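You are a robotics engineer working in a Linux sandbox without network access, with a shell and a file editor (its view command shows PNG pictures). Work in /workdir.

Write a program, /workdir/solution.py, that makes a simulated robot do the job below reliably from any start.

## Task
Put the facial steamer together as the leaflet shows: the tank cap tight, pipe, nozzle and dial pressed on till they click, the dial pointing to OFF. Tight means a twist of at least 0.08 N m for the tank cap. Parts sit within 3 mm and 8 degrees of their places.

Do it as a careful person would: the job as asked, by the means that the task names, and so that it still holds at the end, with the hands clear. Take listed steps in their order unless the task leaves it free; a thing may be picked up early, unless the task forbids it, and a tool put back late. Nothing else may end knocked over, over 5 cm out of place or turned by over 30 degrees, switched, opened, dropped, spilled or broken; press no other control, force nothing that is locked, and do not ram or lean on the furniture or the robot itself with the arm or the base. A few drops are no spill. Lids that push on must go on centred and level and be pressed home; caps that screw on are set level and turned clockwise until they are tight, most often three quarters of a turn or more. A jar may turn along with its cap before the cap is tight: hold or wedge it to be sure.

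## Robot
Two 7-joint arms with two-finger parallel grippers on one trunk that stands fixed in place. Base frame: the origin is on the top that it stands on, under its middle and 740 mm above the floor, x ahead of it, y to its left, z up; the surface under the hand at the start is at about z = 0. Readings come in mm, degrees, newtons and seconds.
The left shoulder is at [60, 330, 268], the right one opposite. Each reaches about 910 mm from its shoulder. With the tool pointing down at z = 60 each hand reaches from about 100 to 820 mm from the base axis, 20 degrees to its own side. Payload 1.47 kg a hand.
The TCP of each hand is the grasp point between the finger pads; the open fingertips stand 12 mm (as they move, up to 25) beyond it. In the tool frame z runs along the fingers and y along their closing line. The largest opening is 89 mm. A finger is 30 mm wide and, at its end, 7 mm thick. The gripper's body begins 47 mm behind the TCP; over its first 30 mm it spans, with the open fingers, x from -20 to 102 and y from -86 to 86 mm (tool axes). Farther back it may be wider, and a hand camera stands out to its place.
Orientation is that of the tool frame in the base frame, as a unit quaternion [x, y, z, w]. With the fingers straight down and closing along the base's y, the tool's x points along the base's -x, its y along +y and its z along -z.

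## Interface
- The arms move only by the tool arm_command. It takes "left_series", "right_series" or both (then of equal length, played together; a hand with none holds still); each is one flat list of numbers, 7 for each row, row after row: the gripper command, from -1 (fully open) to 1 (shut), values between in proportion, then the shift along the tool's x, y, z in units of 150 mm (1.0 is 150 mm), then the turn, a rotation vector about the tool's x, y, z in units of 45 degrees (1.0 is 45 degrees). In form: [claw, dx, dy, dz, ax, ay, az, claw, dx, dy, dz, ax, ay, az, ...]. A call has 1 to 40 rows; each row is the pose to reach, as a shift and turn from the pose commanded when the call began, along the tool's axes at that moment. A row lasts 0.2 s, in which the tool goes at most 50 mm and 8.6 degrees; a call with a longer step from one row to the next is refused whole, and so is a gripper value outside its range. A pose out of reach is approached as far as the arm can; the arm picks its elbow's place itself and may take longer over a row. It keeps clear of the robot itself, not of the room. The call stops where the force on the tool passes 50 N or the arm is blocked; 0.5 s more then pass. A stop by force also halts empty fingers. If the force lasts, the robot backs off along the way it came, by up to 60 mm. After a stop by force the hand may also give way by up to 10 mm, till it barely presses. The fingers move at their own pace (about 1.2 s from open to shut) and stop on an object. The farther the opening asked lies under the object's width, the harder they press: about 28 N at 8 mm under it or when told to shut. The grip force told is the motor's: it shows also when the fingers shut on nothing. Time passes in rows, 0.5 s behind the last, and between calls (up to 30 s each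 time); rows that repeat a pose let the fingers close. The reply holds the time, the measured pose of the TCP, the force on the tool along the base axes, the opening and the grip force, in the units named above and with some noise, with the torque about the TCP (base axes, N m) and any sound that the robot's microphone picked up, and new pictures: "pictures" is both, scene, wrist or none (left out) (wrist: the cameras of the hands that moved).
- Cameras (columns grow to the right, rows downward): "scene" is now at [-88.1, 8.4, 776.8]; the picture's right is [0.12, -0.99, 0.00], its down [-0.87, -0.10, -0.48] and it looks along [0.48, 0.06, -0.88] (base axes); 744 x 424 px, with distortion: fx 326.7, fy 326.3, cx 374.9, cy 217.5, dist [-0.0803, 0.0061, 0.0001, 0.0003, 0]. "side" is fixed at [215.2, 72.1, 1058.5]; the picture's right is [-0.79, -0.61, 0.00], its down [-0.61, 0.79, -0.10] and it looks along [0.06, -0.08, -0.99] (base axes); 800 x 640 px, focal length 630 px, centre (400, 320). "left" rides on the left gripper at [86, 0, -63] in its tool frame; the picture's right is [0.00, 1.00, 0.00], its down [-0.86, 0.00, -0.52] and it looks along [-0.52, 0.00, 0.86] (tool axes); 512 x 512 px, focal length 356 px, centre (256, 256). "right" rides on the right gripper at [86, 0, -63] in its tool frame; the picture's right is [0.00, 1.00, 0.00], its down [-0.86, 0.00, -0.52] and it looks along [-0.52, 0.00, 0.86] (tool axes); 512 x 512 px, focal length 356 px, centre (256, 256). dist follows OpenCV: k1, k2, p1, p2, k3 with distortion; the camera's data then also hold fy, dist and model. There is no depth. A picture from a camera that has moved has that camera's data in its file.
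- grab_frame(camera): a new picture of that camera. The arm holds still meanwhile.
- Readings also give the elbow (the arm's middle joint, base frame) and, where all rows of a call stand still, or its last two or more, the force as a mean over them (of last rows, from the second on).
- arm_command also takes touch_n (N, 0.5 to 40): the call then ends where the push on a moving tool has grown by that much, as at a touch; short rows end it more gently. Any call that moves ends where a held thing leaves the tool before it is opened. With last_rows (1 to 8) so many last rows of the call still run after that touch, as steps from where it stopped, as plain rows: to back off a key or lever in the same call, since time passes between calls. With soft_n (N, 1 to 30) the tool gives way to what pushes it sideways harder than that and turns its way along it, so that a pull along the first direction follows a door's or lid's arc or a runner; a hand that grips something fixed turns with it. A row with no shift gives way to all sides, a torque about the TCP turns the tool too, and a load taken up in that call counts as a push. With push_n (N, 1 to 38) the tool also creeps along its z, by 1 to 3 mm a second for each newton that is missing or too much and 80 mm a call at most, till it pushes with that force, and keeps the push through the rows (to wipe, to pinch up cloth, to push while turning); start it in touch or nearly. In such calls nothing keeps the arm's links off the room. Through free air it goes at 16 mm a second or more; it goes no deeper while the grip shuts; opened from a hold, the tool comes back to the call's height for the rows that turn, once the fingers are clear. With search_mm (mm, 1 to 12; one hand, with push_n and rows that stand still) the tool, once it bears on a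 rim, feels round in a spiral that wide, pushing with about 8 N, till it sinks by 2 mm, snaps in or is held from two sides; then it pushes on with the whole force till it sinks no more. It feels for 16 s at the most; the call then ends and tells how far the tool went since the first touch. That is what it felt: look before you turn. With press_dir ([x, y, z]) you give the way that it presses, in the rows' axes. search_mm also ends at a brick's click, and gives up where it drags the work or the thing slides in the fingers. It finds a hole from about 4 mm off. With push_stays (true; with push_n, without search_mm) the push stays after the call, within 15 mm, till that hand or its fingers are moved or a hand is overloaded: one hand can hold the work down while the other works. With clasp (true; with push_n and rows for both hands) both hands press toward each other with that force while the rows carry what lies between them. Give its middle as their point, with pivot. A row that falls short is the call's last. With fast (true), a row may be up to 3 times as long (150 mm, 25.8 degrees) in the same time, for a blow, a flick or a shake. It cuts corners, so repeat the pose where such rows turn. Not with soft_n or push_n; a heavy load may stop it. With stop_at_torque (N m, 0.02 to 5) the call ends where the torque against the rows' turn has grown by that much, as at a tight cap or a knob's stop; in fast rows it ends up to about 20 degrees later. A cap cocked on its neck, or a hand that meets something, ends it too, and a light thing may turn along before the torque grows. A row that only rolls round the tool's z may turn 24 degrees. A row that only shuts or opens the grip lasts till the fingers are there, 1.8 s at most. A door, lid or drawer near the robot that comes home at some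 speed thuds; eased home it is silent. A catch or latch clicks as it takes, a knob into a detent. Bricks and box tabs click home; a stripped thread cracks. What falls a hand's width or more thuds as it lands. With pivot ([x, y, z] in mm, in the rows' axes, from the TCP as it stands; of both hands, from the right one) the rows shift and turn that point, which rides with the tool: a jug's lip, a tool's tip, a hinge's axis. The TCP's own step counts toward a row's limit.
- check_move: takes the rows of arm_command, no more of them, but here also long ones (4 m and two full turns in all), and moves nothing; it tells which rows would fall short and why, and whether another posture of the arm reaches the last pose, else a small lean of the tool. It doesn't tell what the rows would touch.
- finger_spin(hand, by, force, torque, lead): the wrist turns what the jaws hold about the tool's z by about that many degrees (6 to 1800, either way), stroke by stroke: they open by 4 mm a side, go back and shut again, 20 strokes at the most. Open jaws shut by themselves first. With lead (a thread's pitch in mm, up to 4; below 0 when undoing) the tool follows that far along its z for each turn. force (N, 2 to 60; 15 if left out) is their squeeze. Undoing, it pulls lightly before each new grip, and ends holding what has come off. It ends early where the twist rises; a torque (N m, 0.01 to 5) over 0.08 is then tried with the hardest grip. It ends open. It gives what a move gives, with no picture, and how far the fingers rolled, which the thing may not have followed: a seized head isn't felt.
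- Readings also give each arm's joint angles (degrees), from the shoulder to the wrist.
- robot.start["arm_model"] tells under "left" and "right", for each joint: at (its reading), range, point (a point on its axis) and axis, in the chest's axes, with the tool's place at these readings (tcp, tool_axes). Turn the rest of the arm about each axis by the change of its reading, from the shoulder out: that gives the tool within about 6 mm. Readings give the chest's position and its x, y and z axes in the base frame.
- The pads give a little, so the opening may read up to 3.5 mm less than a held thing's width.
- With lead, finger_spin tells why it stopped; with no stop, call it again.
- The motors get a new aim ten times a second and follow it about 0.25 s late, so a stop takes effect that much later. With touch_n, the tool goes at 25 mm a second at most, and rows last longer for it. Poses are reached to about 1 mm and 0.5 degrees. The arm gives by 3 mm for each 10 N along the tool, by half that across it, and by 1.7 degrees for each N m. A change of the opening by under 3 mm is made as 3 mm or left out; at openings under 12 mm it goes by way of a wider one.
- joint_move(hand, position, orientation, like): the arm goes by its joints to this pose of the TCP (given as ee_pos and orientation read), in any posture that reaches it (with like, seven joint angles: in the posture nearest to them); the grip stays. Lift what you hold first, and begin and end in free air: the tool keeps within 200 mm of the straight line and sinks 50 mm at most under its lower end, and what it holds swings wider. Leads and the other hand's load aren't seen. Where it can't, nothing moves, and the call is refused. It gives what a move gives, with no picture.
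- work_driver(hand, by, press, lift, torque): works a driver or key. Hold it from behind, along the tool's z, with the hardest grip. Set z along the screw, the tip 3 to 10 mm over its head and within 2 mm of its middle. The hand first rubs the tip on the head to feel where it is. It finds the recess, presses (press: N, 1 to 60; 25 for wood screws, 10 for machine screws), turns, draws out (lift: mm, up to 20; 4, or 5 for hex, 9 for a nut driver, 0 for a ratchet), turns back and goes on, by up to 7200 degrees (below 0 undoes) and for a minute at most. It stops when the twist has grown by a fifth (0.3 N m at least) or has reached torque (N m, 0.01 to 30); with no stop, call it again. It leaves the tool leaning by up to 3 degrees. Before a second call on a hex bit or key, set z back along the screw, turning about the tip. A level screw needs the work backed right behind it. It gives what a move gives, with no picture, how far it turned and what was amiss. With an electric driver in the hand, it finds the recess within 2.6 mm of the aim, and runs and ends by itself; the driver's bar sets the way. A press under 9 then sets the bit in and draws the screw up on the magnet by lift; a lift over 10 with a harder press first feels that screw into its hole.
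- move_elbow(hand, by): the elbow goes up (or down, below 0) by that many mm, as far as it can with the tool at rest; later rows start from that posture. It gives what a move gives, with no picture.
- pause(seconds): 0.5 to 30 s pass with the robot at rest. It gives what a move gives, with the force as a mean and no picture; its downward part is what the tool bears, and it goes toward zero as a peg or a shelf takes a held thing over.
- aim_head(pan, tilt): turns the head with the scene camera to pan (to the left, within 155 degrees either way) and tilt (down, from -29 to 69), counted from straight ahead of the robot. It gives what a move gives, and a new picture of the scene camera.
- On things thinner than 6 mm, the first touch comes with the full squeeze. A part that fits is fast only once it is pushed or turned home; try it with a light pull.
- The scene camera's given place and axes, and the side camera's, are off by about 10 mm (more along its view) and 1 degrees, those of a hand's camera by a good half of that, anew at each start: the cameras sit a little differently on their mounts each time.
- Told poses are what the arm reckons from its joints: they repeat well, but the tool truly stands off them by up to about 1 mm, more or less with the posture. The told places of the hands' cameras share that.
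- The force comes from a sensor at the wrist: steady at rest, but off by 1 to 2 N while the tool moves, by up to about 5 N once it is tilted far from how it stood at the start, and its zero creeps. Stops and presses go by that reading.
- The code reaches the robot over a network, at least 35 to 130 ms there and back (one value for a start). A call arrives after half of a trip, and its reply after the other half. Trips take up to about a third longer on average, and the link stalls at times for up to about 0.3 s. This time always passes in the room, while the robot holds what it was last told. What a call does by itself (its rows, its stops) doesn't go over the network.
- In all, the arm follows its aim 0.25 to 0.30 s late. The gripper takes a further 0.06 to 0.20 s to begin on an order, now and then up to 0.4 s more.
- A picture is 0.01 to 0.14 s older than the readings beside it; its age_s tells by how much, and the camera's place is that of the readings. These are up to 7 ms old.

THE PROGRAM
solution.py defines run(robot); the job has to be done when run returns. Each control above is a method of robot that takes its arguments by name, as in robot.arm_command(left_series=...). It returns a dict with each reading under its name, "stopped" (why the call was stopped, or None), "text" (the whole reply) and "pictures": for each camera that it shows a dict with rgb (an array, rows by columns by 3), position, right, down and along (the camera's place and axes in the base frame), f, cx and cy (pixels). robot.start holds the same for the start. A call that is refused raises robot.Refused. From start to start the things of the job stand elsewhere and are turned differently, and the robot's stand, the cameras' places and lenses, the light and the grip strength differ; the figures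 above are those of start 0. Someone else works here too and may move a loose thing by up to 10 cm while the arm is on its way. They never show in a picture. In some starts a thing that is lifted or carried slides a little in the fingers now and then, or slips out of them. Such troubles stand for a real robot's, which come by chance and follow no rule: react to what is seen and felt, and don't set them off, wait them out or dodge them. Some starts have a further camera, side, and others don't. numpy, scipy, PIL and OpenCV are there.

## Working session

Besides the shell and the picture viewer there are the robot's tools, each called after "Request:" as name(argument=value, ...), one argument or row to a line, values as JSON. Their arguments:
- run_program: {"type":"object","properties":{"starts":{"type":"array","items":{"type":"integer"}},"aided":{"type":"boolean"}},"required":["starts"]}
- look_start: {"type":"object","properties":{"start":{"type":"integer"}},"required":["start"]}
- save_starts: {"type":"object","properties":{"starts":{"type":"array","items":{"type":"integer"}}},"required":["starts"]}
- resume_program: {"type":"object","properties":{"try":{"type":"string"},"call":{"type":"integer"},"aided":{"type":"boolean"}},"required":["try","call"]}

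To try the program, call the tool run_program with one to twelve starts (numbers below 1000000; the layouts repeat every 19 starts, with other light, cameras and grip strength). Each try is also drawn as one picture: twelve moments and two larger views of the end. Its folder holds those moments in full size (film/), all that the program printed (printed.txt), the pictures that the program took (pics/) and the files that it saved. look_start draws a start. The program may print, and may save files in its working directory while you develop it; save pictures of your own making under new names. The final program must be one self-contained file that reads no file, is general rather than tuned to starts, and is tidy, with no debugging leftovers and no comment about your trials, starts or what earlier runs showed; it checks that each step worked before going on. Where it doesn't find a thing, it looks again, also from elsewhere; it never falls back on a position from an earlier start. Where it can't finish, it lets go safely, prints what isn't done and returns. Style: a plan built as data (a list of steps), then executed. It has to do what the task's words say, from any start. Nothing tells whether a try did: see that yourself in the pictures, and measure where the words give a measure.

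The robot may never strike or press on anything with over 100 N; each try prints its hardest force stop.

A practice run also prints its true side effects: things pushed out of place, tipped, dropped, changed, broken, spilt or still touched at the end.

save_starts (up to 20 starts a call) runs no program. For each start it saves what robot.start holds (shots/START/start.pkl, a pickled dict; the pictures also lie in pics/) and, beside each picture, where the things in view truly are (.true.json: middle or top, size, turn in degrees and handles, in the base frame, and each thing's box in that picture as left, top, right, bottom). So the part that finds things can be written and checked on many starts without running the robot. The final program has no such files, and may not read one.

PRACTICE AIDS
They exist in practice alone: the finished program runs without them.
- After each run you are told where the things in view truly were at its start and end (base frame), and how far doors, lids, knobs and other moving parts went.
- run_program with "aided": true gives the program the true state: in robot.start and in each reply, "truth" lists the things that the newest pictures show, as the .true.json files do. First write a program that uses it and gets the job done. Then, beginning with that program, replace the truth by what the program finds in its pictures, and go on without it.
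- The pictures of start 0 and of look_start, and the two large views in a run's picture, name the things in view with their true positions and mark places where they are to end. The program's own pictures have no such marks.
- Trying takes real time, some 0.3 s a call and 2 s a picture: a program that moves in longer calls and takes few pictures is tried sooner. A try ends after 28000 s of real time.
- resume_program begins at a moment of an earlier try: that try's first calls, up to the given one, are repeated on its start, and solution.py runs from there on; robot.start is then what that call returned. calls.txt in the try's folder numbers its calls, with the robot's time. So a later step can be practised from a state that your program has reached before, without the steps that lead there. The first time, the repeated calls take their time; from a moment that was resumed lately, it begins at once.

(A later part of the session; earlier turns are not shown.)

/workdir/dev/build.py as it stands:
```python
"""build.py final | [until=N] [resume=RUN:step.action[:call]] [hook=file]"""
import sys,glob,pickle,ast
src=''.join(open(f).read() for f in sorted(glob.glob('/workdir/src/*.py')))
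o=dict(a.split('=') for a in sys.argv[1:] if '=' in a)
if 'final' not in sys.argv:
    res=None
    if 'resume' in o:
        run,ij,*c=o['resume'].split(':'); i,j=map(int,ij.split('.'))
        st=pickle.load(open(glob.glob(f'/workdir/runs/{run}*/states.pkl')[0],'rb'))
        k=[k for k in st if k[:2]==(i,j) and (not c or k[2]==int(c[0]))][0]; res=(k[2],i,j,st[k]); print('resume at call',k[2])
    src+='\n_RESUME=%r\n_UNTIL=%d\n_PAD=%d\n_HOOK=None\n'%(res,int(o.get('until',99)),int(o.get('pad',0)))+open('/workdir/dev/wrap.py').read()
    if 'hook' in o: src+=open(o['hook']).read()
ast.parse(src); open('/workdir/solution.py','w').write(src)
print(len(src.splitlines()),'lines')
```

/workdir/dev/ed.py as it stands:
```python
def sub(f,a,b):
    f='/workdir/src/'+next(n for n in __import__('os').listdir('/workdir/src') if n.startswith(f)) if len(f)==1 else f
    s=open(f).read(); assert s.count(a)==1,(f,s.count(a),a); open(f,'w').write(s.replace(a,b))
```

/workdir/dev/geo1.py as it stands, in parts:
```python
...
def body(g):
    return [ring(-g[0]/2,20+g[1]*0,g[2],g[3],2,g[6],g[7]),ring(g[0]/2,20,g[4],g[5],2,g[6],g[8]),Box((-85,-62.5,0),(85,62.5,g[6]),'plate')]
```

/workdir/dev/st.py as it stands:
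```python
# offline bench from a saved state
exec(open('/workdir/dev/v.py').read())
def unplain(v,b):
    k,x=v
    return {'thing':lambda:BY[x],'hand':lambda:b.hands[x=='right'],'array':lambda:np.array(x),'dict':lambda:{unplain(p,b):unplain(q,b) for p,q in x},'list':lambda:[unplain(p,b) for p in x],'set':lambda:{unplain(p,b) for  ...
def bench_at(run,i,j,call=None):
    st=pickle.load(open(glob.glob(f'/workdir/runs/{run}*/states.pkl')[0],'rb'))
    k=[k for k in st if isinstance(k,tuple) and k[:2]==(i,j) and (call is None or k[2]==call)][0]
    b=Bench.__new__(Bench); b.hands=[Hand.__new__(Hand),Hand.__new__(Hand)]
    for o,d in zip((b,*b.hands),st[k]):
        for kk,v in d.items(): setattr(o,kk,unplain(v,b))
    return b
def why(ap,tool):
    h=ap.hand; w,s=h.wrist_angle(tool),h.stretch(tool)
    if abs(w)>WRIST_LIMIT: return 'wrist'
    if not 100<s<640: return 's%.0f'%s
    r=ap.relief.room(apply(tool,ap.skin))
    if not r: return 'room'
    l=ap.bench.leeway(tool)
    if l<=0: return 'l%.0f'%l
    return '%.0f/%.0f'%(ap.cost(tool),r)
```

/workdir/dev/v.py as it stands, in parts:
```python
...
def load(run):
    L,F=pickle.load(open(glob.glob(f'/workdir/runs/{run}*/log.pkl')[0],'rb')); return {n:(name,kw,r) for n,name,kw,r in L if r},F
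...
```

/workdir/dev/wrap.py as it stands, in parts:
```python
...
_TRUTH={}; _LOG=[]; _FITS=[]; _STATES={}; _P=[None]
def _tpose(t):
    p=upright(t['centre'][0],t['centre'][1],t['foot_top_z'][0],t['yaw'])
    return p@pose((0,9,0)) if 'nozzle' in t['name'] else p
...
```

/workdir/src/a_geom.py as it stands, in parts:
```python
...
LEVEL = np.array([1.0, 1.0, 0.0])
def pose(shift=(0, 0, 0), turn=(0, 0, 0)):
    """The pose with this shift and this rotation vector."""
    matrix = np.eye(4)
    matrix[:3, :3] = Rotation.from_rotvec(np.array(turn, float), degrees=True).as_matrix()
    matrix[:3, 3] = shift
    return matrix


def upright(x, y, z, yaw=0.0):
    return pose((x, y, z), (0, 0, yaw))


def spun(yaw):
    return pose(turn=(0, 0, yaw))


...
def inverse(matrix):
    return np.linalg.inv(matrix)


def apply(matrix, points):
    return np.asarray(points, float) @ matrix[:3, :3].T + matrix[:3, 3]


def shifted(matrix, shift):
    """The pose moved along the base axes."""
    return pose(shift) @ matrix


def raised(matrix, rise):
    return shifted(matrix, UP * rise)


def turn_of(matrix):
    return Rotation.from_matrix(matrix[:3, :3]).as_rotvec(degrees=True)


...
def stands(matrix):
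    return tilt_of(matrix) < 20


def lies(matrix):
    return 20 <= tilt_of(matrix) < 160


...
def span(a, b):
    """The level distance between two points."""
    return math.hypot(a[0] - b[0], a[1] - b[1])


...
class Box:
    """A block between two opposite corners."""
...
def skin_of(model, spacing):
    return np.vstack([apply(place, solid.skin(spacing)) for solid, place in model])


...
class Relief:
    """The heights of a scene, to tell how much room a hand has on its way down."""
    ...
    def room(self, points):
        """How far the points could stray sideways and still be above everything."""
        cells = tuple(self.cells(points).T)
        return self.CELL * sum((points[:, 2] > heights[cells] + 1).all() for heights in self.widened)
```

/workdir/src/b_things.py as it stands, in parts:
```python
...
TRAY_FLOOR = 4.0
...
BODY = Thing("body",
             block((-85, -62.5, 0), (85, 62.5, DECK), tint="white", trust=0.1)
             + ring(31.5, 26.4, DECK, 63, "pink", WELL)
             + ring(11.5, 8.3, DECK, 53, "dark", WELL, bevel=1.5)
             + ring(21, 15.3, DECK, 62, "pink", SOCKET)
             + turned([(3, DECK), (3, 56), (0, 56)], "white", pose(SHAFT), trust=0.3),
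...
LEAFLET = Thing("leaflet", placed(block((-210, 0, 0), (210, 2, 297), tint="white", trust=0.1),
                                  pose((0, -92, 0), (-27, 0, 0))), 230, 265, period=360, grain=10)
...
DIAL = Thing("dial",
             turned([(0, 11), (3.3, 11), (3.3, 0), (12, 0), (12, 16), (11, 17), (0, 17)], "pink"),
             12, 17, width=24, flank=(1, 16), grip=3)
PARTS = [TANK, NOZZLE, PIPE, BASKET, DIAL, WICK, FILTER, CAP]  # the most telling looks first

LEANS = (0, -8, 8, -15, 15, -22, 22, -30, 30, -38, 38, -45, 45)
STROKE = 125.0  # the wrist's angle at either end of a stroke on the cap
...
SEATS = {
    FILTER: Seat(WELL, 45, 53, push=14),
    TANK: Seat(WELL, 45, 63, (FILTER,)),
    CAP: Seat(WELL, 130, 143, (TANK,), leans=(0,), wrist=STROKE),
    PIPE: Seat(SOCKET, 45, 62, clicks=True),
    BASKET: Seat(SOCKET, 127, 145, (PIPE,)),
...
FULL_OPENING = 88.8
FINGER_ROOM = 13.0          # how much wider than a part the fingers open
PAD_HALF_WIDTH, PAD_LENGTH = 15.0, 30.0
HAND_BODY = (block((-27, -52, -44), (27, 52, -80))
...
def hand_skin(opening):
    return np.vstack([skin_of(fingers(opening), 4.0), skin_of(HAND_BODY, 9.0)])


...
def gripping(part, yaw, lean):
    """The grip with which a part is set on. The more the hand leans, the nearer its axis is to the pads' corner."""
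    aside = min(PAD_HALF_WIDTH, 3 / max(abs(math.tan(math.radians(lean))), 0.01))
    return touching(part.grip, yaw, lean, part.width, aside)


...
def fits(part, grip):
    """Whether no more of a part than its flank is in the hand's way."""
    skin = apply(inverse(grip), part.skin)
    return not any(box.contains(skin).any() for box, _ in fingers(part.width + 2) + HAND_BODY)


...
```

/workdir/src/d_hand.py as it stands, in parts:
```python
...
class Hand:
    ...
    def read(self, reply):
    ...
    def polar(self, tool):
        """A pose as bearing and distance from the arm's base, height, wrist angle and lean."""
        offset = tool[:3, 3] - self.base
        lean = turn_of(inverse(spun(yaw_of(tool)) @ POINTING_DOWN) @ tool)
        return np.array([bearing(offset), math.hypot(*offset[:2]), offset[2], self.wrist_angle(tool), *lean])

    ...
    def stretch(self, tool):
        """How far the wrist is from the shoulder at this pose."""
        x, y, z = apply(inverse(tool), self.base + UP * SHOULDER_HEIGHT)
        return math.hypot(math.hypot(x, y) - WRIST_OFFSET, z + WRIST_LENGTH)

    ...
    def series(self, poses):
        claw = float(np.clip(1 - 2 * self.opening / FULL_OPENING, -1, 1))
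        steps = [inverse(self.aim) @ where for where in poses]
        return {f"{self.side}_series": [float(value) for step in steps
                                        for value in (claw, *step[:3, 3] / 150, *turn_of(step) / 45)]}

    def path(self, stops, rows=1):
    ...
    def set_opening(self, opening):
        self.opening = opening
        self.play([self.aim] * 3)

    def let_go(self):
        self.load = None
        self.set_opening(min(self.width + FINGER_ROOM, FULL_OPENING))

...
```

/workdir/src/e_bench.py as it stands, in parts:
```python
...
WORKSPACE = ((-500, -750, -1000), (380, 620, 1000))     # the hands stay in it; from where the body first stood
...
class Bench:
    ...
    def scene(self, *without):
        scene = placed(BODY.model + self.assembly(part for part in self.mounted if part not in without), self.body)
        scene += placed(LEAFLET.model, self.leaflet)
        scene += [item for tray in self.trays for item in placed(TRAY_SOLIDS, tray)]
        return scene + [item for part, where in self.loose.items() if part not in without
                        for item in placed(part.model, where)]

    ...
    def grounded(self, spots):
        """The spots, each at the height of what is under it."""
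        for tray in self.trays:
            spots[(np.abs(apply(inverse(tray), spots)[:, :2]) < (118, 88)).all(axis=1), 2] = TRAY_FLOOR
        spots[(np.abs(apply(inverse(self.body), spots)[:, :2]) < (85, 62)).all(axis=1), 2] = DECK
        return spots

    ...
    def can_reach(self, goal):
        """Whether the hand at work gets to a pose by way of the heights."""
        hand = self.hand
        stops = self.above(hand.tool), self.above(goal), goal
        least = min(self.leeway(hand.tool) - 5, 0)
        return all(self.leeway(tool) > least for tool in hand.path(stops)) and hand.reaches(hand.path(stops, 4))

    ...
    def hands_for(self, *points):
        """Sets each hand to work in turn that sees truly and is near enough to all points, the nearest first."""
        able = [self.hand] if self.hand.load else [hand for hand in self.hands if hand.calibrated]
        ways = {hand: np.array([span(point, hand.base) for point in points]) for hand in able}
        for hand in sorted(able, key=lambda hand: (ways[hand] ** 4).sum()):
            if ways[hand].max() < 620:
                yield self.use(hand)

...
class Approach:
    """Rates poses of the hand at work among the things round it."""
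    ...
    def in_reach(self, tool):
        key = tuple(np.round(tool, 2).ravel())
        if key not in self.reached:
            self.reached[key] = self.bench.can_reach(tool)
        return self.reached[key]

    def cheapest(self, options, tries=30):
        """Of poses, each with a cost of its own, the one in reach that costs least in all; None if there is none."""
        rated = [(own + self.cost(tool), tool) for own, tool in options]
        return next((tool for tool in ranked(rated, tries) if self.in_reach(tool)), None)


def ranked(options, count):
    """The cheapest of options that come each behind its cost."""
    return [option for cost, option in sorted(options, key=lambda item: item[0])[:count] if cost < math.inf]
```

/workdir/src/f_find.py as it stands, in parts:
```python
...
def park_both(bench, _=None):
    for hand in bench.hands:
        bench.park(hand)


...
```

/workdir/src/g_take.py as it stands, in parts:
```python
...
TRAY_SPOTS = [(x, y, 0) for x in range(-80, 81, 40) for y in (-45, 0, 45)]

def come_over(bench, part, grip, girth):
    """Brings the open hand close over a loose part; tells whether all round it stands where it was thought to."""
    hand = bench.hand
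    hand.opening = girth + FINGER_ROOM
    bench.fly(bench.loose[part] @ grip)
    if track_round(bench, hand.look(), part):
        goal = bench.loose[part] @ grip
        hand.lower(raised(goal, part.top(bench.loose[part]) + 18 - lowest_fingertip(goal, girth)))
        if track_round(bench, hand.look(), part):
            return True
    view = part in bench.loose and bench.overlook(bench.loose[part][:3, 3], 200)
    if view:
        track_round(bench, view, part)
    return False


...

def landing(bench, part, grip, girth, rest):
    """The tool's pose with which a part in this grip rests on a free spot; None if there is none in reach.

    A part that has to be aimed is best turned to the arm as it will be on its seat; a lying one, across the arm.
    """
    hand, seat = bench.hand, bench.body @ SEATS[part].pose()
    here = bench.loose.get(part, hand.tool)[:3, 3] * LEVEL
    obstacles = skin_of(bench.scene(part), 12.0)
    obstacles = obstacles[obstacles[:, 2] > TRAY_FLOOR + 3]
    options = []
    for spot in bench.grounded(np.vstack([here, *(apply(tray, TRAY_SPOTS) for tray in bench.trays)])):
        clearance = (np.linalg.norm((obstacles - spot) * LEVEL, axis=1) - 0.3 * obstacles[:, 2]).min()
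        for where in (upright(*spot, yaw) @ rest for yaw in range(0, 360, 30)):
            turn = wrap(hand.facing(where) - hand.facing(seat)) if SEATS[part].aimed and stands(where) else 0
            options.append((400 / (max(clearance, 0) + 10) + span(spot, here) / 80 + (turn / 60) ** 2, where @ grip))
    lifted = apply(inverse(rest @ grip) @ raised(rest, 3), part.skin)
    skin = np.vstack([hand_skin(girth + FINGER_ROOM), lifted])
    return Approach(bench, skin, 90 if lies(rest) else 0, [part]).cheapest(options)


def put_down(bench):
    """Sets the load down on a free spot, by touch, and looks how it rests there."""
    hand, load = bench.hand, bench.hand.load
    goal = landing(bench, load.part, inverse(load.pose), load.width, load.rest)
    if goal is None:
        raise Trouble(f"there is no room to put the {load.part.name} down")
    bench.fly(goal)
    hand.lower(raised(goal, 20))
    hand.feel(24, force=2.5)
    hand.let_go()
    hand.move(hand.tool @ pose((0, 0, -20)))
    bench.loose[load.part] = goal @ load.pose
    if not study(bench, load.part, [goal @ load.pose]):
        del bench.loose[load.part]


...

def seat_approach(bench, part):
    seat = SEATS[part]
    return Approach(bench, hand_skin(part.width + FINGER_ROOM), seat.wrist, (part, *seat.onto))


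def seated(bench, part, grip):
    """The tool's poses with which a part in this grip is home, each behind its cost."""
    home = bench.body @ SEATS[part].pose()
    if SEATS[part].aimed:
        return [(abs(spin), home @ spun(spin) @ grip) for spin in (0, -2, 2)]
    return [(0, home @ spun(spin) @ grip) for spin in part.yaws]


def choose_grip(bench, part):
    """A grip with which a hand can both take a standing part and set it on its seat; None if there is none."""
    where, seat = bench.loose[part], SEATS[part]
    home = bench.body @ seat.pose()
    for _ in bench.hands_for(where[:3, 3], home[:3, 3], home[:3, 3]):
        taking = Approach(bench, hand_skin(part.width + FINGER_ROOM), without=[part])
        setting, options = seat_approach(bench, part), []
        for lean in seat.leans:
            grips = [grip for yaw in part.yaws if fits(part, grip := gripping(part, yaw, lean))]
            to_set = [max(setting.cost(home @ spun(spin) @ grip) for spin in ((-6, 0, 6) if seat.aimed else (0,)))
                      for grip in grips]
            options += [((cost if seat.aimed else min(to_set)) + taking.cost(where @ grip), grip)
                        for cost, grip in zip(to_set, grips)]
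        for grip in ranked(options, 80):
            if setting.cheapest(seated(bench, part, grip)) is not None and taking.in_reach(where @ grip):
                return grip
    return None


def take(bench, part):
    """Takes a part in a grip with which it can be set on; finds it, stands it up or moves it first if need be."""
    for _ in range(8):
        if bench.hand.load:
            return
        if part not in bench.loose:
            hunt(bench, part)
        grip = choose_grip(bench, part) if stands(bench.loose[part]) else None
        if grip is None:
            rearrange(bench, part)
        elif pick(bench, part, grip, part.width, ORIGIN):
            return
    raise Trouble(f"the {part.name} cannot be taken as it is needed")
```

```bash
cd /workdir && python - <<'E'
exec(open('dev/ed.py').read())
sub('d','''        claw = float(np.clip(1 - 2 * self.opening / FULL_OPENING, -1, 1))
        steps = [inverse(self.aim) @ where for where in poses]
        return {f"{self.side}_series": [float(value) for step in steps
                                        for value in (claw, *step[:3, 3] / 150, *turn_of(step) / 45)]}
''','''        """Rows through these poses. Their turn runs on past half a circle, without a jump."""
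        claw, turn, rows = np.clip(1 - 2 * self.opening / FULL_OPENING, -1, 1), np.zeros(3), []
        for step in (inverse(self.aim) @ where for where in poses):
            least = turn_of(step)
            axis = least / (np.linalg.norm(least) + 1e-9)
            turn = least + 360 * round((turn - least) @ axis / 360) * axis
            rows += [claw, *step[:3, 3] / 150, *turn / 45]
        return {f"{self.side}_series": [float(value) for value in rows]}
''')
E
cat > dev/t13.py <<'E'
# room at the dial's seat, body frame, fine grid
exec(open('/workdir/dev/st.py').read())
b=bench_at('025_start11',9,0)
rel=Relief(b.scene(DIAL)); home=b.body@SEATS[DIAL].pose()
for op in (37,32):
    sk=hand_skin(op); L=list(range(-60,61,6))
    print(op,'   '+''.join('%4d'%l for l in L))
    for yaw in np.arange(15,166,7.5):
        print('%6.1f'%yaw+''.join('%4s'%((int(rel.room(apply(home@gripping(DIAL,yaw,l),sk))) or '.') if fits(DIAL,gripping(DIAL,yaw,l)) else 'x') if l<=0 else '%4s'%((int(rel.room(apply(home@gripping(DIAL,yaw+180,l),sk))) or '.') if fits(DIAL,gripping(DIAL,yaw,l)) else 'x') for l in L))
E
python dev/t13.py; python - <<'E'
import json,glob
for s in range(19):
    f=glob.glob(f'/workdir/shots/{s}/**/*scene*.true.json',recursive=True)[0]
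    t=json.load(open(f)); t=t if isinstance(t,list) else t.get('things',t)
    d={x['name']:x for x in t}
    print(s,[(k.split()[-1] if 'tray' not in k else k[0],d[k]['centre'][:2],d[k]['yaw']) for k in ('steamer body','dial knob','steamer leaflet','right steamer tray') if k in d])
E
```

```text
37     -60 -54 -48 -42 -36 -30 -24 -18 -12  -6   0   6  12  18  24  30  36  42  48  54  60
  15.0   .   .   .   .   .   .   .   .   .   .   .   .   .   .   .   .   .   .   .   .   .
  22.5   .   .   .   .   .   .   .   .   .   .   .   .   .   .   .   .   .   .   .   .   .
  30.0   .   .   .   .   .   .   .   .   .   .   .   .   .   .   .   .   .   .   .   .   .
  37.5   4   .   .   .   .   .   .   .   .   .   .   .   .   .   .   .   .   .   .   .   4
  45.0   8   6   4   .   .   .   .   .   .   .   .   .   .   .   .   .   .   .   4   6   8
  52.5  12  12  10   6   4   .   .   .   .   .   .   .   .   .   .   .   .   4  10  12  12
  60.0  12  12  12  10  10   6   4   2   .   .   .   .   .   .   .   .   .   4  12  12  12
  67.5  12  12  12  12  12   8   6   8   .   .   .   .   .   .   .   .   .   2  12  12  12
  75.0  12  12  12  12  12   6   6   8   2   .   .   .   .   .   .   .   .   .  12  12  12
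  82.5  12  12  10  10   8   8   8   8   6   .   .   .   .   .   .   .   .   .  10  12  12
  90.0  12  10   8   6   6   6   6   6   4   .   .   .   .   .   .   .   2   4   8  10  12
  97.5  12  10   8   6   6   6   4   4   .   .   .   .   .   4   4   6   6   6   8  10  12
 105.0   8   8   8   6   6   4   4   .   .   .   .   .   .   .   4   4   6   6   8   8   8
 112.5  10   8   6   6   4   .   .   .   .   .   .   .   .   .   .   .   4   6   6   8  10
 120.0   6   6   4   .   .   .   .   .   .   .   .   .   .   .   .   .   .   .   4   6   6
 127.5   2   .   .   .   .   .   .   .   .   .   .   .   .   .   .   .   .   .   .   .   2
 135.0   .   .   .   .   .   .   .   .   .   .   .   .   .   .   .   .   .   .   .   .   .
 142.5   .   .   .   .   .   .   .   .   .   .   .   .   .   .   .   .   .   .   .   .   .
 150.0   .   .   .   .   .   .   .   .   .   .   .   .   .   .   .   .   .   .   .   .   .
 157.5   .   .   .   .   .   .   .   .   .   .   .   .   .   .   .   .   .   .   .   .   .
 165.0   .   .   .   .   .   .   .   .   .   .   .   .   .   .   .   .   .   .   .   .   .
32     -60 -54 -48 -42 -36 -30 -24 -18 -12  -6   0   6  12  18  24  30  36  42  48  54  60
  15.0   .   .   .   .   .   .   .   .   .   .   .   .   .   .   .   .   .   .   .   .   .
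  22.5   .   .   .   .   .   .   .   .   .   .   .   .   .   .   .   .   .   .   .   .   .
  30.0   .   .   .   .   .   .   .   .   .   .   .   .   .   .   .   .   .   .   .   .   .
  37.5   6   2   2   .   .   .   .   .   .   .   .   .   .   .   .   .   .   .   2   2   6
  45.0  10   8   6   4   2   .   .   .   .   .   .   .   .   .   .   .   .   4   6   8  10
  52.5  10  10  10   8   4   4   .   .   .   .   .   .   .   .   .   .   .   4  10  10  10
  60.0  10  12  12  12  10   8   4   4   .   .   .   .   .   .   .   .   .   4  12  12  10
  67.5  12  12  12  12  10  10  10   8   .   .   .   .   .   .   .   .   .   2  12  12  12
  75.0  12  12  12  12  12   8   8   8   2   .   .   .   .   .   .   .   .   .  12  12  12
  82.5  12  12  10  10   8   8   8   8   6   .   .   .   .   .   .   .   .   .  10  12  12
  90.0  10  12  10   8   8   6   6   8   4   .   .   .   .   .   .   .   2   4  10  12  10
  97.5  12  12  10   8   8   6   6   4   .   .   .   .   .   4   6   6   6   6  10  12  12
 105.0  12  12  10   8   8   6   4   .   .   .   .   .   .   .   4   6   8   8  10  12  12
 112.5  12   8   8   6   2   .   .   .   .   .   .   .   .   .   .   .   2   6   8   8  12
 120.0  10   8   4   .   .   .   .   .   .   .   .   .   .   .   .   .   .   .   4   8  10
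 127.5   4   .   .   .   .   .   .   .   .   .   .   .   .   .   .   .   .   .   .   .   4
 135.0   .   .   .   .   .   .   .   .   .   .   .   .   .   .   .   .   .   .   .   .   .
 142.5   .   .   .   .   .   .   .   .   .   .   .   .   .   .   .   .   .   .   .   .   .
 150.0   .   .   .   .   .   .   .   .   .   .   .   .   .   .   .   .   .   .   .   .   .
 157.5   .   .   .   .   .   .   .   .   .   .   .   .   .   .   .   .   .   .   .   .   .
 165.0   .   .   .   .   .   .   .   .   .   .   .   .   .   .   .   .   .   .   .   .   .
0 [('body', [299.0, 13.0], -78.0), ('knob', [345.0, 197.0], -150.0), ('leaflet', [590.0, -49.0], -77.0), ('r', [293.0, -262.0], -95.0)]
1 [('body', [180.0, -160.0], -90.0), ('knob', [245.0, -3.0], -150.0), ('leaflet', [488.0, -223.0], -103.0), ('r', [210.0, -523.0], -84.0)]
2 [('body', [299.0, 24.0], -91.0), ('knob', [345.0, 197.0], -150.0), ('leaflet', [608.0, -7.0], -98.0), ('r', [323.0, -302.0], -76.0)]
3 [('body', [246.0, 41.0], -90.0), ('knob', [295.0, 247.0], -150.0), ('leaflet', [540.0, -33.0], -85.0), ('r', [243.0, -279.0], -92.0)]
4 [('body', [259.0, 73.0], -109.0), ('knob', [295.0, 247.0], -150.0), ('leaflet', [522.0, -5.0], -105.0), ('r', [249.0, -253.0], -88.0)]
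5 [('body', [246.0, 73.0], -89.0), ('knob', [295.0, 247.0], -150.0), ('leaflet', [532.0, -8.0], -84.0), ('r', [270.0, -272.0], -76.0)]
6 [('body', [323.0, 16.0], -106.0), ('knob', [345.0, 197.0], -150.0), ('leaflet', [598.0, -49.0], -90.0), ('r', [299.0, -281.0], -96.0)]
7 [('body', [259.0, 54.0], -112.0), ('knob', [295.0, 247.0], -150.0), ('leaflet', [545.0, -30.0], -84.0), ('r', [243.0, -282.0], -94.0)]
8 [('body', [260.0, 65.0], -100.0), ('knob', [300.0, 248.0], -150.0), ('leaflet', [547.0, 69.0], -85.0), ('r', [267.0, -260.0], -79.0)]
9 [('body', [207.0, -193.0], -73.0), ('knob', [245.0, -3.0], -150.0), ('leaflet', [481.0, -267.0], -100.0), ('r', [204.0, -524.0], -93.0)]
10 [('body', [214.0, -241.0], -90.0), ('knob', [245.0, -53.0], -150.0), ('leaflet', [490.0, -324.0], -99.0), ('r', [211.0, -541.0], -85.0)]
11 [('body', [204.0, -244.0], -78.0), ('knob', [245.0, -53.0], -150.0), ('leaflet', [470.0, -279.0], -101.0), ('r', [194.0, -522.0], -89.0)]
12 [('body', [193.0, -178.0], -83.0), ('knob', [245.0, -3.0], -150.0), ('leaflet', [481.0, -194.0], -96.0), ('r', [203.0, -494.0], -90.0)]
13 [('body', [193.0, -203.0], -88.0), ('knob', [247.0, -3.0], -151.0), ('leaflet', [508.0, -239.0], -86.0), ('r', [208.0, -521.0], -81.0)]
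14 [('body', [308.0, 23.0], -78.0), ('knob', [345.0, 197.0], -150.0), ('leaflet', [564.0, -81.0], -91.0), ('r', [318.0, -286.0], -80.0)]
15 [('body', [238.0, 81.0], -88.0), ('knob', [295.0, 247.0], -150.0), ('leaflet', [558.0, 21.0], -105.0), ('r', [259.0, -259.0], -84.0)]
16 [('body', [265.0, 82.0], -92.0), ('knob', [295.0, 247.0], -150.0), ('leaflet', [531.0, -4.0], -77.0), ('r', [263.0, -268.0], -82.0)]
17 [('body', [266.0, 65.0], -86.0), ('knob', [295.0, 247.0], -150.0), ('leaflet', [531.0, 67.0], -76.0), ('r', [247.0, -254.0], -92.0)]
18 [('body', [205.0, -201.0], -81.0), ('knob', [245.0, -3.0], -150.0), ('leaflet', [497.0, -242.0], -89.0), ('r', [231.0, -513.0], -71.0)]
```

```bash
cd /workdir && cat > dev/moves.py <<'E'
import pickle,glob,sys,numpy as np
for f in sorted(glob.glob('/workdir/runs/%s*/log.pkl'%(sys.argv[1] if len(sys.argv)>1 else ''))):
    try: d=pickle.load(open(f,'rb'))
    except Exception as e: continue
    L=d[0] if isinstance(d,tuple) else d
    last={}; out=[]
    for e in L:
        r=e[3] if len(e)>3 else None
        if not isinstance(r,dict): continue
        for t in r.get('truth') or []:
            n=t['name']; c=np.array(t['centre'])
            if n in last and np.linalg.norm((c-last[n][0])[:2])>15 and abs(c[2]-last[n][0][2])<2 and c[2]<60: out.append('%s@%d %s->%s yaw%+d'%(n.split()[-1],e[0],last[n][0][:2],c[:2],t['yaw']-last[n][1]))
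            last[n]=(c,t['yaw'])
    if out: print(f.split('/')[3],out[:2])
E
python dev/moves.py
```

```text
018_start3 ['cap@127 [225. 242.]->[269. 282.] yaw+2']
021_start13 ['basket@266 [ 165. -441.]->[ 172. -502.] yaw-5', 'basket@267 [ 172. -502.]->[ 176. -541.] yaw+1']
021_start4 ['tank@59 [285. 372.]->[226. 404.] yaw+0']
023_start11 ['knob@161 [245. -53.]->[261.   5.] yaw+2', 'knob@162 [261.   5.]->[268.  31.] yaw+1']
023_start12 ['cap@56 [175.  -8.]->[139.  13.] yaw+15', 'tank@76 [171. -18.]->[184. -27.] yaw-4']
023_start7 ['basket@204 [ 92. -90.]->[ 85. -61.] yaw+46']
024_start0 ['cap@126 [275. 192.]->[332. 237.] yaw-3']
024_start11 ['knob@1078 [245. -53.]->[216. -53.] yaw+1', 'tray@1078 [205.  27.]->[171.  26.] yaw+1']
025_start0 ['tank@62 [335. 322.]->[274. 356.] yaw+0']
025_start11 ['knob@351 [245. -53.]->[207.  33.] yaw-5']
025_start2 ['cap@129 [275. 192.]->[298. 261.] yaw+6']
```

```bash
cd /workdir && python - <<'E'
exec(open('dev/ed.py').read())
sub('b','''LEANS = (0, -8, 8, -15, 15, -22, 22, -30, 30, -38, 38, -45, 45)''','''LEANS = (0, -8, 8, -15, 15, -22, 22, -30, 30, -38, 38, -46, 46, -54, 54)''')
sub('b','''             12, 17, width=24, flank=(1, 16), grip=3)''','''             12, 17, width=24, flank=(1, 16), grip=3, yaws=tuple(np.arange(0, 360, 7.5)))''')
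sub('b','''FINGER_ROOM = 13.0          # how much wider than a part the fingers open
''','''FINGER_ROOM = 13.0          # how much wider than a part the fingers open to take it
RELEASE = 9.0               # and to let it go
''')
sub('d','''self.set_opening(min(self.width + FINGER_ROOM, FULL_OPENING))''','''self.set_opening(min(self.width + RELEASE, FULL_OPENING))''')
s=open('src/g_take.py').read()
a=s.index('def landing('); b=s.index('def put_down(')
s=s[:a]+'''def landing(bench, part, grip, girth, rest):
    """The tool's pose with which a part in this grip rests on a free spot; None if there is none in reach.

    A standing part is best left so that it can be taken as its seat needs; a lying one, across the arm.
    """
    here = bench.loose.get(part, bench.hand.tool)[:3, 3] * LEVEL
    obstacles = skin_of(bench.scene(part), 12.0)
    obstacles = obstacles[obstacles[:, 2] > TRAY_FLOOR + 3]
    lifted = apply(inverse(rest @ grip) @ raised(rest, 3), part.skin)
    putting = Approach(bench, np.vstack([hand_skin(girth + RELEASE), lifted]), 90 if lies(rest) else 0, [part])
    taking = Approach(bench, hand_skin(girth + FINGER_ROOM), without=[part])
    places = []
    for spot in bench.grounded(np.vstack([here, *(apply(tray, TRAY_SPOTS) for tray in bench.trays)])):
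        clearance = (np.linalg.norm((obstacles - spot) * LEVEL, axis=1) - 0.3 * obstacles[:, 2]).min()
        places += [(400 / (max(clearance, 0) + 10) + span(spot, here) / 80 + putting.cost(where @ grip), where)
                   for where in (upright(*spot, yaw) @ rest for yaw in range(0, 360, 30))]
    needed = ranked(seat_grips(bench, part), 12) if stands(rest) and SEATS[part].aimed else []
    needed = [other for other in needed if bench.can_reach(bench.body @ SEATS[part].pose() @ other)]
    for later in (needed, [grip]):
        options = [(cost + taking.cost(where @ other), (where, other))
                   for cost, where in places if cost < math.inf for other in later]
        for where, other in ranked(options, 30):
            if putting.in_reach(where @ grip) and taking.in_reach(where @ other):
                return where @ grip
    return None


'''+s[b:]
a=s.index('def seat_approach('); b=s.index('def take(')
seatfns=s[a:b]
s=s[:a]+'''def choose_grip(bench, part):
    """A grip with which a hand can both take a standing part and set it on its seat; None if there is none."""
    where, home = bench.loose[part], bench.body @ SEATS[part].pose()
    for _ in bench.hands_for(where[:3, 3], home[:3, 3], home[:3, 3]):
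        taking = Approach(bench, hand_skin(part.width + FINGER_ROOM), without=[part])
        setting = seat_approach(bench, part)
        options = [(cost + taking.cost(where @ grip), grip) for cost, grip in seat_grips(bench, part)]
        for grip in ranked(options, 80):
            if setting.cheapest(seated(bench, part, grip)) is not None and taking.in_reach(where @ grip):
                return grip
    return None


'''+s[b:]
a=s.index('def come_over(')
s=s[:a]+'''def seat_approach(bench, part):
    seat = SEATS[part]
    return Approach(bench, hand_skin(part.width + RELEASE), seat.wrist, (part, *seat.onto))


def seated(bench, part, grip):
    """The tool's poses with which a part in this grip is home, each behind its cost."""
    home = bench.body @ SEATS[part].pose()
    if SEATS[part].aimed:
        return [(abs(spin), home @ spun(spin) @ grip) for spin in (0, -2, 2)]
    return [(0, home @ spun(spin) @ grip) for spin in part.yaws]


def seat_grips(bench, part):
    """The grips with which the hand at work has room to set a part on its seat, each behind its cost."""
    seat, setting, options = SEATS[part], seat_approach(bench, part), []
    home = bench.body @ seat.pose()
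    for lean in seat.leans:
        grips = [gripping(part, yaw, lean) for yaw in part.yaws]
        costs = [max(setting.cost(home @ spun(spin) @ grip) for spin in ((-4, 4) if seat.aimed else (0,)))
                 for grip in grips]
        options += zip(costs if seat.aimed else [min(costs)] * len(grips), grips)
    return [(cost, grip) for cost, grip in options if cost < math.inf and fits(part, grip)]


'''+s[a:]
open('src/g_take.py','w').write(s)
E
cat > dev/h_reach.py <<'E'

def _quick(p):
    b=Bench(p); b.body=_tpose(_TRUTH[BODY]); b.workspace=Box(*b.body[:3,3]+WORKSPACE)
    t=_TRUTH[LEAFLET]; b.leaflet=upright(*t['centre'][:2],0,t['yaw']); park_both(b)
    b.trays=[upright(*t['centre'][:2],0,t['yaw']) for t in p.start['truth'] if 'tray' in t['name']]
    for h in b.hands: h.calibrated=span(b.body[:,3],h.base)<510
    return b
def _d(h,g,where):
    q=h.polar(where@g); return 'r%.0f w%.0f l%.0f s%.0f'%(q[1],q[3],q[5],h.stretch(where@g))
def _HOOK(p):
    b=_quick(p); b0=b.body; out=[]
    b.mounted={q:SEATS[q].pose() for q in PARTS if q is not DIAL}; b.loose={DIAL:_tpose(_TRUTH[DIAL])}
    for d in [(0,0,0,0),(-50,0,0,0),(50,0,0,0),(0,-60,0,0),(0,60,0,0),(-40,-40,0,10),(0,0,0,15),(0,0,0,-15)]:
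        b.body=shifted(b0@spun(d[3]),d[:3]); home=b.body@SEATS[DIAL].pose()
        for h in b.hands:
            if not h.calibrated: continue
            b.hand=h
            sg=sorted(seat_grips(b,DIAL),key=lambda x:x[0])
            ok=[b.can_reach(home@g) for c,g in sg[:8]]
            tk=Approach(b,hand_skin(DIAL.width+FINGER_ROOM),without=[DIAL]); w=b.loose[DIAL]
            both=sorted([(c+tk.cost(w@g),g) for c,g in sg],key=lambda x:x[0]); both=[x for x in both if x[0]<1e9]
            first=next(((k,c,g) for k,(c,g) in enumerate(both[:20]) if b.can_reach(home@g) and b.can_reach(w@g)),None)
            out.append('%s %s n%d %s best %s | both %d %s'%(d,h.side[0],len(sg),''.join('+' if o else '-' for o in ok),sg and '%.0f '%sg[0][0]+_d(h,sg[0][1],home),len(both),first and '#%d %.0f seat %s take %s'%(first[0],first[1],_d(h,first[2],home),_d(h,first[2],w))))
    for o in out: print('OUT',o)
E
python dev/build.py hook=dev/h_reach.py pad=1
```

```text
2111 lines
```

Request:
run_program(
  starts=[11,1,10,9,4,15],
  aided=true,
)

```text
start 11: the program ran to its end; ended at 17 s after 18 calls; force stops 0; side effects: none; picture: runs/028_start11/film.png
truly, at the start (base frame, mm): steamer body middle [204.0, -244.0, 32.0], turned -78.0 degrees; charcoal filter middle [245.0, 7.0, 19.0], turned -90.0 degrees; water tank middle [235.0, 72.0, 53.0], turned -90.0 degrees; aroma basket middle [163.0, -437.0, 18.0], turned -89.0 degrees; aroma wick middle [233.0, -441.0, 23.0], turned -89.0 degrees; tank cap middle [175.0, -58.0, 13.0], turned -90.0 degrees; steam pipe middle [231.0, -596.0, 54.0], turned -89.0 degrees; swivel nozzle middle [221.0, -514.0, 41.0], turned -69.0 degrees; dial knob middle [245.0, -53.0, 13.0], turned -150.0 degrees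; right steamer tray middle [194.0, -522.0, 7.0], turned -89.0 degrees; left steamer tray middle [205.0, 27.0, 7.0], turned -90.0 degrees; steamer leaflet middle [470.0, -279.0, 133.0], turned -101.0 degrees; honey stock carton middle [590.0, 125.0, 55.0], turned -91.0 degrees
truly, at the end (base frame, mm): steamer body middle [204.0, -244.0, 32.0], turned -78.0 degrees; charcoal filter middle [245.0, 7.0, 19.0], turned -90.0 degrees; water tank middle [235.0, 72.0, 53.0], turned -90.0 degrees; aroma basket middle [163.0, -437.0, 18.0], turned -89.0 degrees; aroma wick middle [233.0, -441.0, 23.0], turned -89.0 degrees; tank cap middle [175.0, -58.0, 13.0], turned -90.0 degrees; steam pipe middle [231.0, -596.0, 54.0], turned -89.0 degrees; swivel nozzle middle [221.0, -514.0, 41.0], turned -69.0 degrees; dial knob middle [245.0, -53.0, 13.0], turned -150.0 degrees; right steamer tray middle [194.0, -522.0, 7.0], turned -89.0 degrees; aloe stock carton middle [590.0, 365.0, 55.0], turned -88.0 degrees; honey stock carton middle [590.0, 125.0, 55.0], turned -91.0 degrees; olive stock carton middle [590.0, -680.0, 55.0], turned -92.0 degrees
                                                                                                                                                                                                                                                                                                                                                                                                                                                                                                                                                                                                                                                                                                                                                                                                                                                                                                                                                                                                                                                                                                                                                                                                                                                                                     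                                                                                                                                                                                                                                                                                                                                                                                                                                                                                                                                                                                                                                                                                                                                                                                                                                                                                                                                                                                                                                                                                                                                                                                                                                                                                                  
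TROUBLES []

start 1: the program ran to its end; ended at 25 s after 54 calls; force stops 0; side effects: none; picture: runs/028_start1/film.png
truly, at the start (base frame, mm): steamer body middle [180.0, -160.0, 32.0], turned -90.0 degrees; charcoal filter middle [245.0, 57.0, 19.0], turned -90.0 degrees; water tank middle [235.0, 122.0, 53.0], turned -90.0 degrees; aroma basket middle [172.0, -442.0, 18.0], turned -84.0 degrees; aroma wick middle [242.0, -439.0, 23.0], turned -84.0 degrees; tank cap middle [175.0, -8.0, 13.0], turned -90.0 degrees; steam pipe middle [253.0, -594.0, 54.0], turned -84.0 degrees; swivel nozzle middle [236.0, -513.0, 41.0], turned -64.0 degrees; dial knob middle [245.0, -3.0, 13.0], turned -150.0 degrees; steamer leaflet middle [488.0, -223.0, 133.0], turned -103.0 degrees; left steamer tray middle [205.0, 77.0, 7.0], turned -90.0 degrees; honey stock carton middle [590.0, 175.0, 55.0], turned -91.0 degrees; right steamer tray middle [210.0, -523.0, 7.0], turned -84.0 degrees
truly, at the end (base frame, mm): steamer body middle [180.0, -160.0, 32.0], turned -90.0 degrees; charcoal filter middle [245.0, 57.0, 19.0], turned -90.0 degrees; water tank middle [235.0, 122.0, 53.0], turned -90.0 degrees; aroma basket middle [172.0, -442.0, 18.0], turned -84.0 degrees; aroma wick middle [242.0, -439.0, 23.0], turned -84.0 degrees; tank cap middle [175.0, -8.0, 13.0], turned -90.0 degrees; steam pipe middle [253.0, -594.0, 54.0], turned -84.0 degrees; swivel nozzle middle [236.0, -513.0, 41.0], turned -64.0 degrees; dial knob middle [245.0, -3.0, 13.0], turned -150.0 degrees; right steamer tray middle [210.0, -523.0, 7.0], turned -84.0 degrees; aloe stock carton middle [590.0, 415.0, 55.0], turned -88.0 degrees; honey stock carton middle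 [590.0, 175.0, 55.0], turned -91.0 degrees; olive stock carton middle [590.0, -630.0, 55.0], turned -92.0 degrees; left steamer tray middle [205.0, 77.0, 7.0], turned -90.0 degrees; steamer leaflet middle [488.0, -223.0, 133.0], turned -103.0 degrees
                                                                                                                                                                                                                                                                                                                                                                                                                                                                                                                                                                                                                                                                                                                                                                                                                                                                                                                                                                                                                                                                                                                                                                                                                                                                                                                                                                                                                                                                                                                                                                                                                                                                                                                                                                                                                                                                                                                                                                                                                                                                                                                                                                                                                                    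                                                                                                                                                                                                                                                                                                                                                   
TROUBLES []

start 10: the program ran to its end; ended at 20 s after 34 calls; force stops 0; side effects: none; picture: runs/028_start10/film.png
truly, at the start (base frame, mm): steamer body middle [214.0, -241.0, 32.0], turned -90.0 degrees; charcoal filter middle [245.0, 7.0, 19.0], turned -90.0 degrees; water tank middle [235.0, 72.0, 53.0], turned -90.0 degrees; aroma basket middle [174.0, -459.0, 18.0], turned -85.0 degrees; aroma wick middle [244.0, -458.0, 23.0], turned -85.0 degrees; tank cap middle [175.0, -58.0, 13.0], turned -90.0 degrees; steam pipe middle [252.0, -613.0, 54.0], turned -85.0 degrees; swivel nozzle middle [237.0, -532.0, 41.0], turned -65.0 degrees; dial knob middle [245.0, -53.0, 13.0], turned -150.0 degrees; left steamer tray middle [205.0, 27.0, 7.0], turned -90.0 degrees; honey stock carton middle [590.0, 125.0, 55.0], turned -91.0 degrees; right steamer tray middle [211.0, -541.0, 7.0], turned -85.0 degrees; steamer leaflet middle [490.0, -324.0, 133.0], turned -99.0 degrees
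truly, at the end (base frame, mm): steamer body middle [214.0, -241.0, 32.0], turned -90.0 degrees; charcoal filter middle [245.0, 7.0, 19.0], turned -90.0 degrees; water tank middle [235.0, 72.0, 53.0], turned -90.0 degrees; aroma basket middle [174.0, -459.0, 18.0], turned -85.0 degrees; aroma wick middle [244.0, -458.0, 23.0], turned -85.0 degrees; tank cap middle [175.0, -58.0, 13.0], turned -90.0 degrees; steam pipe middle [252.0, -613.0, 54.0], turned -85.0 degrees; swivel nozzle middle [237.0, -532.0, 41.0], turned -65.0 degrees; dial knob middle [245.0, -53.0, 13.0], turned -150.0 degrees; right steamer tray middle [211.0, -541.0, 7.0], turned -85.0 degrees; aloe stock carton middle [590.0, 365.0, 55.0], turned -88.0 degrees; honey stock carton middle [590.0, 125.0, 55.0], turned -91.0 degrees; steamer leaflet middle [490.0, -324.0, 133.0], turned -99.0 degrees; olive stock carton middle [590.0, -680.0, 55.0], turned -92.0 degrees
                                                                                                                                                                                                                                                                                                                                                                                                                                                                                                                                                                                                                                                                                                                                                                                                                                                                                                                                                                                                                                                                                                                                                                                                                                                                                                                                                                                                                                                                                                      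                                                                                                                                                                                                                                                                                                                                                                                                                                                                                                                                                                                                                                                                                                                                                                                                                                                                                                                                                                                                                                                                                 
TROUBLES []

start 9: the program ran to its end; ended at 20 s after 37 calls; force stops 0; side effects: none; picture: runs/028_start9/film.png
truly, at the start (base frame, mm): steamer body middle [207.0, -193.0, 32.0], turned -73.0 degrees; charcoal filter middle [245.0, 57.0, 19.0], turned -90.0 degrees; water tank middle [235.0, 122.0, 53.0], turned -90.0 degrees; aroma basket middle [178.0, -437.0, 18.0], turned -93.0 degrees; aroma wick middle [248.0, -446.0, 23.0], turned -93.0 degrees; tank cap middle [175.0, -8.0, 13.0], turned -90.0 degrees; steam pipe middle [235.0, -600.0, 54.0], turned -93.0 degrees; swivel nozzle middle [231.0, -518.0, 41.0], turned -73.0 degrees; dial knob middle [245.0, -3.0, 13.0], turned -150.0 degrees; steamer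 leaflet middle [481.0, -267.0, 133.0], turned -100.0 degrees; honey stock carton middle [590.0, 175.0, 55.0], turned -91.0 degrees; left steamer tray middle [205.0, 77.0, 7.0], turned -90.0 degrees; right steamer tray middle [204.0, -524.0, 7.0], turned -93.0 degrees
truly, at the end (base frame, mm): steamer body middle [207.0, -193.0, 32.0], turned -73.0 degrees; charcoal filter middle [245.0, 57.0, 19.0], turned -90.0 degrees; water tank middle [235.0, 122.0, 53.0], turned -90.0 degrees; aroma basket middle [178.0, -437.0, 18.0], turned -93.0 degrees; aroma wick middle [248.0, -446.0, 23.0], turned -93.0 degrees; tank cap middle [175.0, -8.0, 13.0], turned -90.0 degrees; steam pipe middle [235.0, -600.0, 54.0], turned -93.0 degrees; swivel nozzle middle [231.0, -518.0, 41.0], turned -73.0 degrees; dial knob middle [245.0, -3.0, 13.0], turned -150.0 degrees; right steamer tray middle [204.0, -524.0, 7.0], turned -93.0 degrees; aloe stock carton middle [590.0, 415.0, 55.0], turned -88.0 degrees; honey stock carton middle [590.0, 175.0, 55.0], turned -91.0 degrees; olive stock carton middle [590.0, -630.0, 55.0], turned -92.0 degrees; left steamer tray middle [205.0, 77.0, 7.0], turned -90.0 degrees
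                                                                                                                                                                                                                                                                                                                                                                                                                                                                                                                                                                                                                                                                                                                                                                                                                                                                                                                                                                                                                                                                                                                                                                                                                                                                                                                                                                                                                                                                                                                                                                                                                                                                                                                                                                                                                                                                                                                                                                                                                                                                                                                                                                                                                                                                                                                                                                                                                                                                                                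                                                                                       
TROUBLES []

start 4: the program ran to its end; ended at 42 s after 152 calls; force stops 0; side effects: none; picture: runs/028_start4/film.png
truly, at the start (base frame, mm): steamer body middle [259.0, 73.0, 32.0], turned -109.0 degrees; charcoal filter middle [295.0, 307.0, 19.0], turned -90.0 degrees; water tank middle [285.0, 372.0, 53.0], turned -90.0 degrees; aroma basket middle [216.0, -169.0, 18.0], turned -88.0 degrees; aroma wick middle [286.0, -171.0, 23.0], turned -88.0 degrees; tank cap middle [225.0, 242.0, 13.0], turned -90.0 degrees; steam pipe middle [287.0, -326.0, 54.0], turned -88.0 degrees; swivel nozzle middle [276.0, -244.0, 41.0], turned -68.0 degrees; dial knob middle [295.0, 247.0, 13.0], turned -150.0 degrees; steamer leaflet middle [522.0, -5.0, 133.0], turned -105.0 degrees; right steamer tray middle [249.0, -253.0, 7.0], turned -88.0 degrees; left steamer tray middle [255.0, 327.0, 7.0], turned -90.0 degrees; olive stock carton middle [640.0, -380.0, 55.0], turned -92.0 degrees
truly, at the end (base frame, mm): steamer body middle [259.0, 73.0, 32.0], turned -109.0 degrees; charcoal filter middle [295.0, 307.0, 19.0], turned -90.0 degrees; water tank middle [285.0, 372.0, 53.0], turned -90.0 degrees; aroma basket middle [216.0, -169.0, 18.0], turned -88.0 degrees; aroma wick middle [286.0, -171.0, 23.0], turned -88.0 degrees; tank cap middle [225.0, 242.0, 13.0], turned -90.0 degrees; steam pipe middle [287.0, -326.0, 54.0], turned -88.0 degrees; swivel nozzle middle [276.0, -244.0, 41.0], turned -68.0 degrees; dial knob middle [295.0, 247.0, 13.0], turned -150.0 degrees; right steamer tray middle [249.0, -253.0, 7.0], turned -88.0 degrees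; left steamer tray middle [255.0, 327.0, 7.0], turned -90.0 degrees; olive stock carton middle [640.0, -380.0, 55.0], turned -92.0 degrees; honey stock carton middle [640.0, 425.0, 55.0], turned -91.0 degrees; aloe stock carton middle [640.0, 665.0, 55.0], turned -88.0 degrees; steamer leaflet middle [522.0, -5.0, 133.0], turned -105.0 degrees
                                                                                                                                                                                                                                                                                                                                                                                                                                                                                                                                                                                                                                                                                                                                                                                                                                                                                                                                                                                                                                                                                                                                                                                                                                                                                                                                                                                                                                                                                                                                                                                                                                                                                                                                                                                                                                                                                                                                                                                                                                                                                                                                     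                                                                                                                                                                                                                                                                                                                                                                                                                                                  
TROUBLES []

start 15: the program ran to its end; ended at 31 s after 115 calls; force stops 0; side effects: none; picture: runs/028_start15/film.png
truly, at the start (base frame, mm): steamer body middle [238.0, 81.0, 32.0], turned -88.0 degrees; charcoal filter middle [295.0, 307.0, 19.0], turned -90.0 degrees; water tank middle [285.0, 372.0, 53.0], turned -90.0 degrees; aroma basket middle [221.0, -177.0, 18.0], turned -84.0 degrees; aroma wick middle [291.0, -175.0, 23.0], turned -84.0 degrees; tank cap middle [225.0, 242.0, 13.0], turned -90.0 degrees; steam pipe middle [302.0, -330.0, 54.0], turned -84.0 degrees; swivel nozzle middle [285.0, -249.0, 41.0], turned -64.0 degrees; dial knob middle [295.0, 247.0, 13.0], turned -150.0 degrees; steamer leaflet middle [558.0, 21.0, 133.0], turned -105.0 degrees; left steamer tray middle [255.0, 327.0, 7.0], turned -90.0 degrees; right steamer tray middle [259.0, -259.0, 7.0], turned -84.0 degrees; honey stock carton middle [640.0, 425.0, 55.0], turned -91.0 degrees
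truly, at the end (base frame, mm): steamer body middle [238.0, 81.0, 32.0], turned -88.0 degrees; charcoal filter middle [295.0, 307.0, 19.0], turned -90.0 degrees; water tank middle [285.0, 372.0, 53.0], turned -90.0 degrees; aroma basket middle [221.0, -177.0, 18.0], turned -84.0 degrees; aroma wick middle [291.0, -175.0, 23.0], turned -84.0 degrees; tank cap middle [225.0, 242.0, 13.0], turned -90.0 degrees; steam pipe middle [302.0, -330.0, 54.0], turned -84.0 degrees; swivel nozzle middle [285.0, -249.0, 41.0], turned -64.0 degrees; dial knob middle [295.0, 247.0, 13.0], turned -150.0 degrees; right steamer tray middle [259.0, -259.0, 7.0], turned -84.0 degrees; left steamer tray middle [255.0, 327.0, 7.0], turned -90.0 degrees; olive stock carton middle [640.0, -380.0, 55.0], turned -92.0 degrees; honey stock carton middle [640.0, 425.0, 55.0], turned -91.0 degrees; aloe stock carton middle [640.0, 665.0, 55.0], turned -88.0 degrees
                                                                                                                                                                                                                                                                                                                                                                                                                                                                                                                                                                                                                                                                                                                                                                                                                                                                                                                                                                                                                                                                                                                                                                                                                                                                                                                                                                                                                                                                                                      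                                                                                                                                                                                                                                                                                                                                                                                                                                                                                                                                                                                                                                                                                                                                                                                                                                                                                                                                                                                                                                                                                 
TROUBLES []
```

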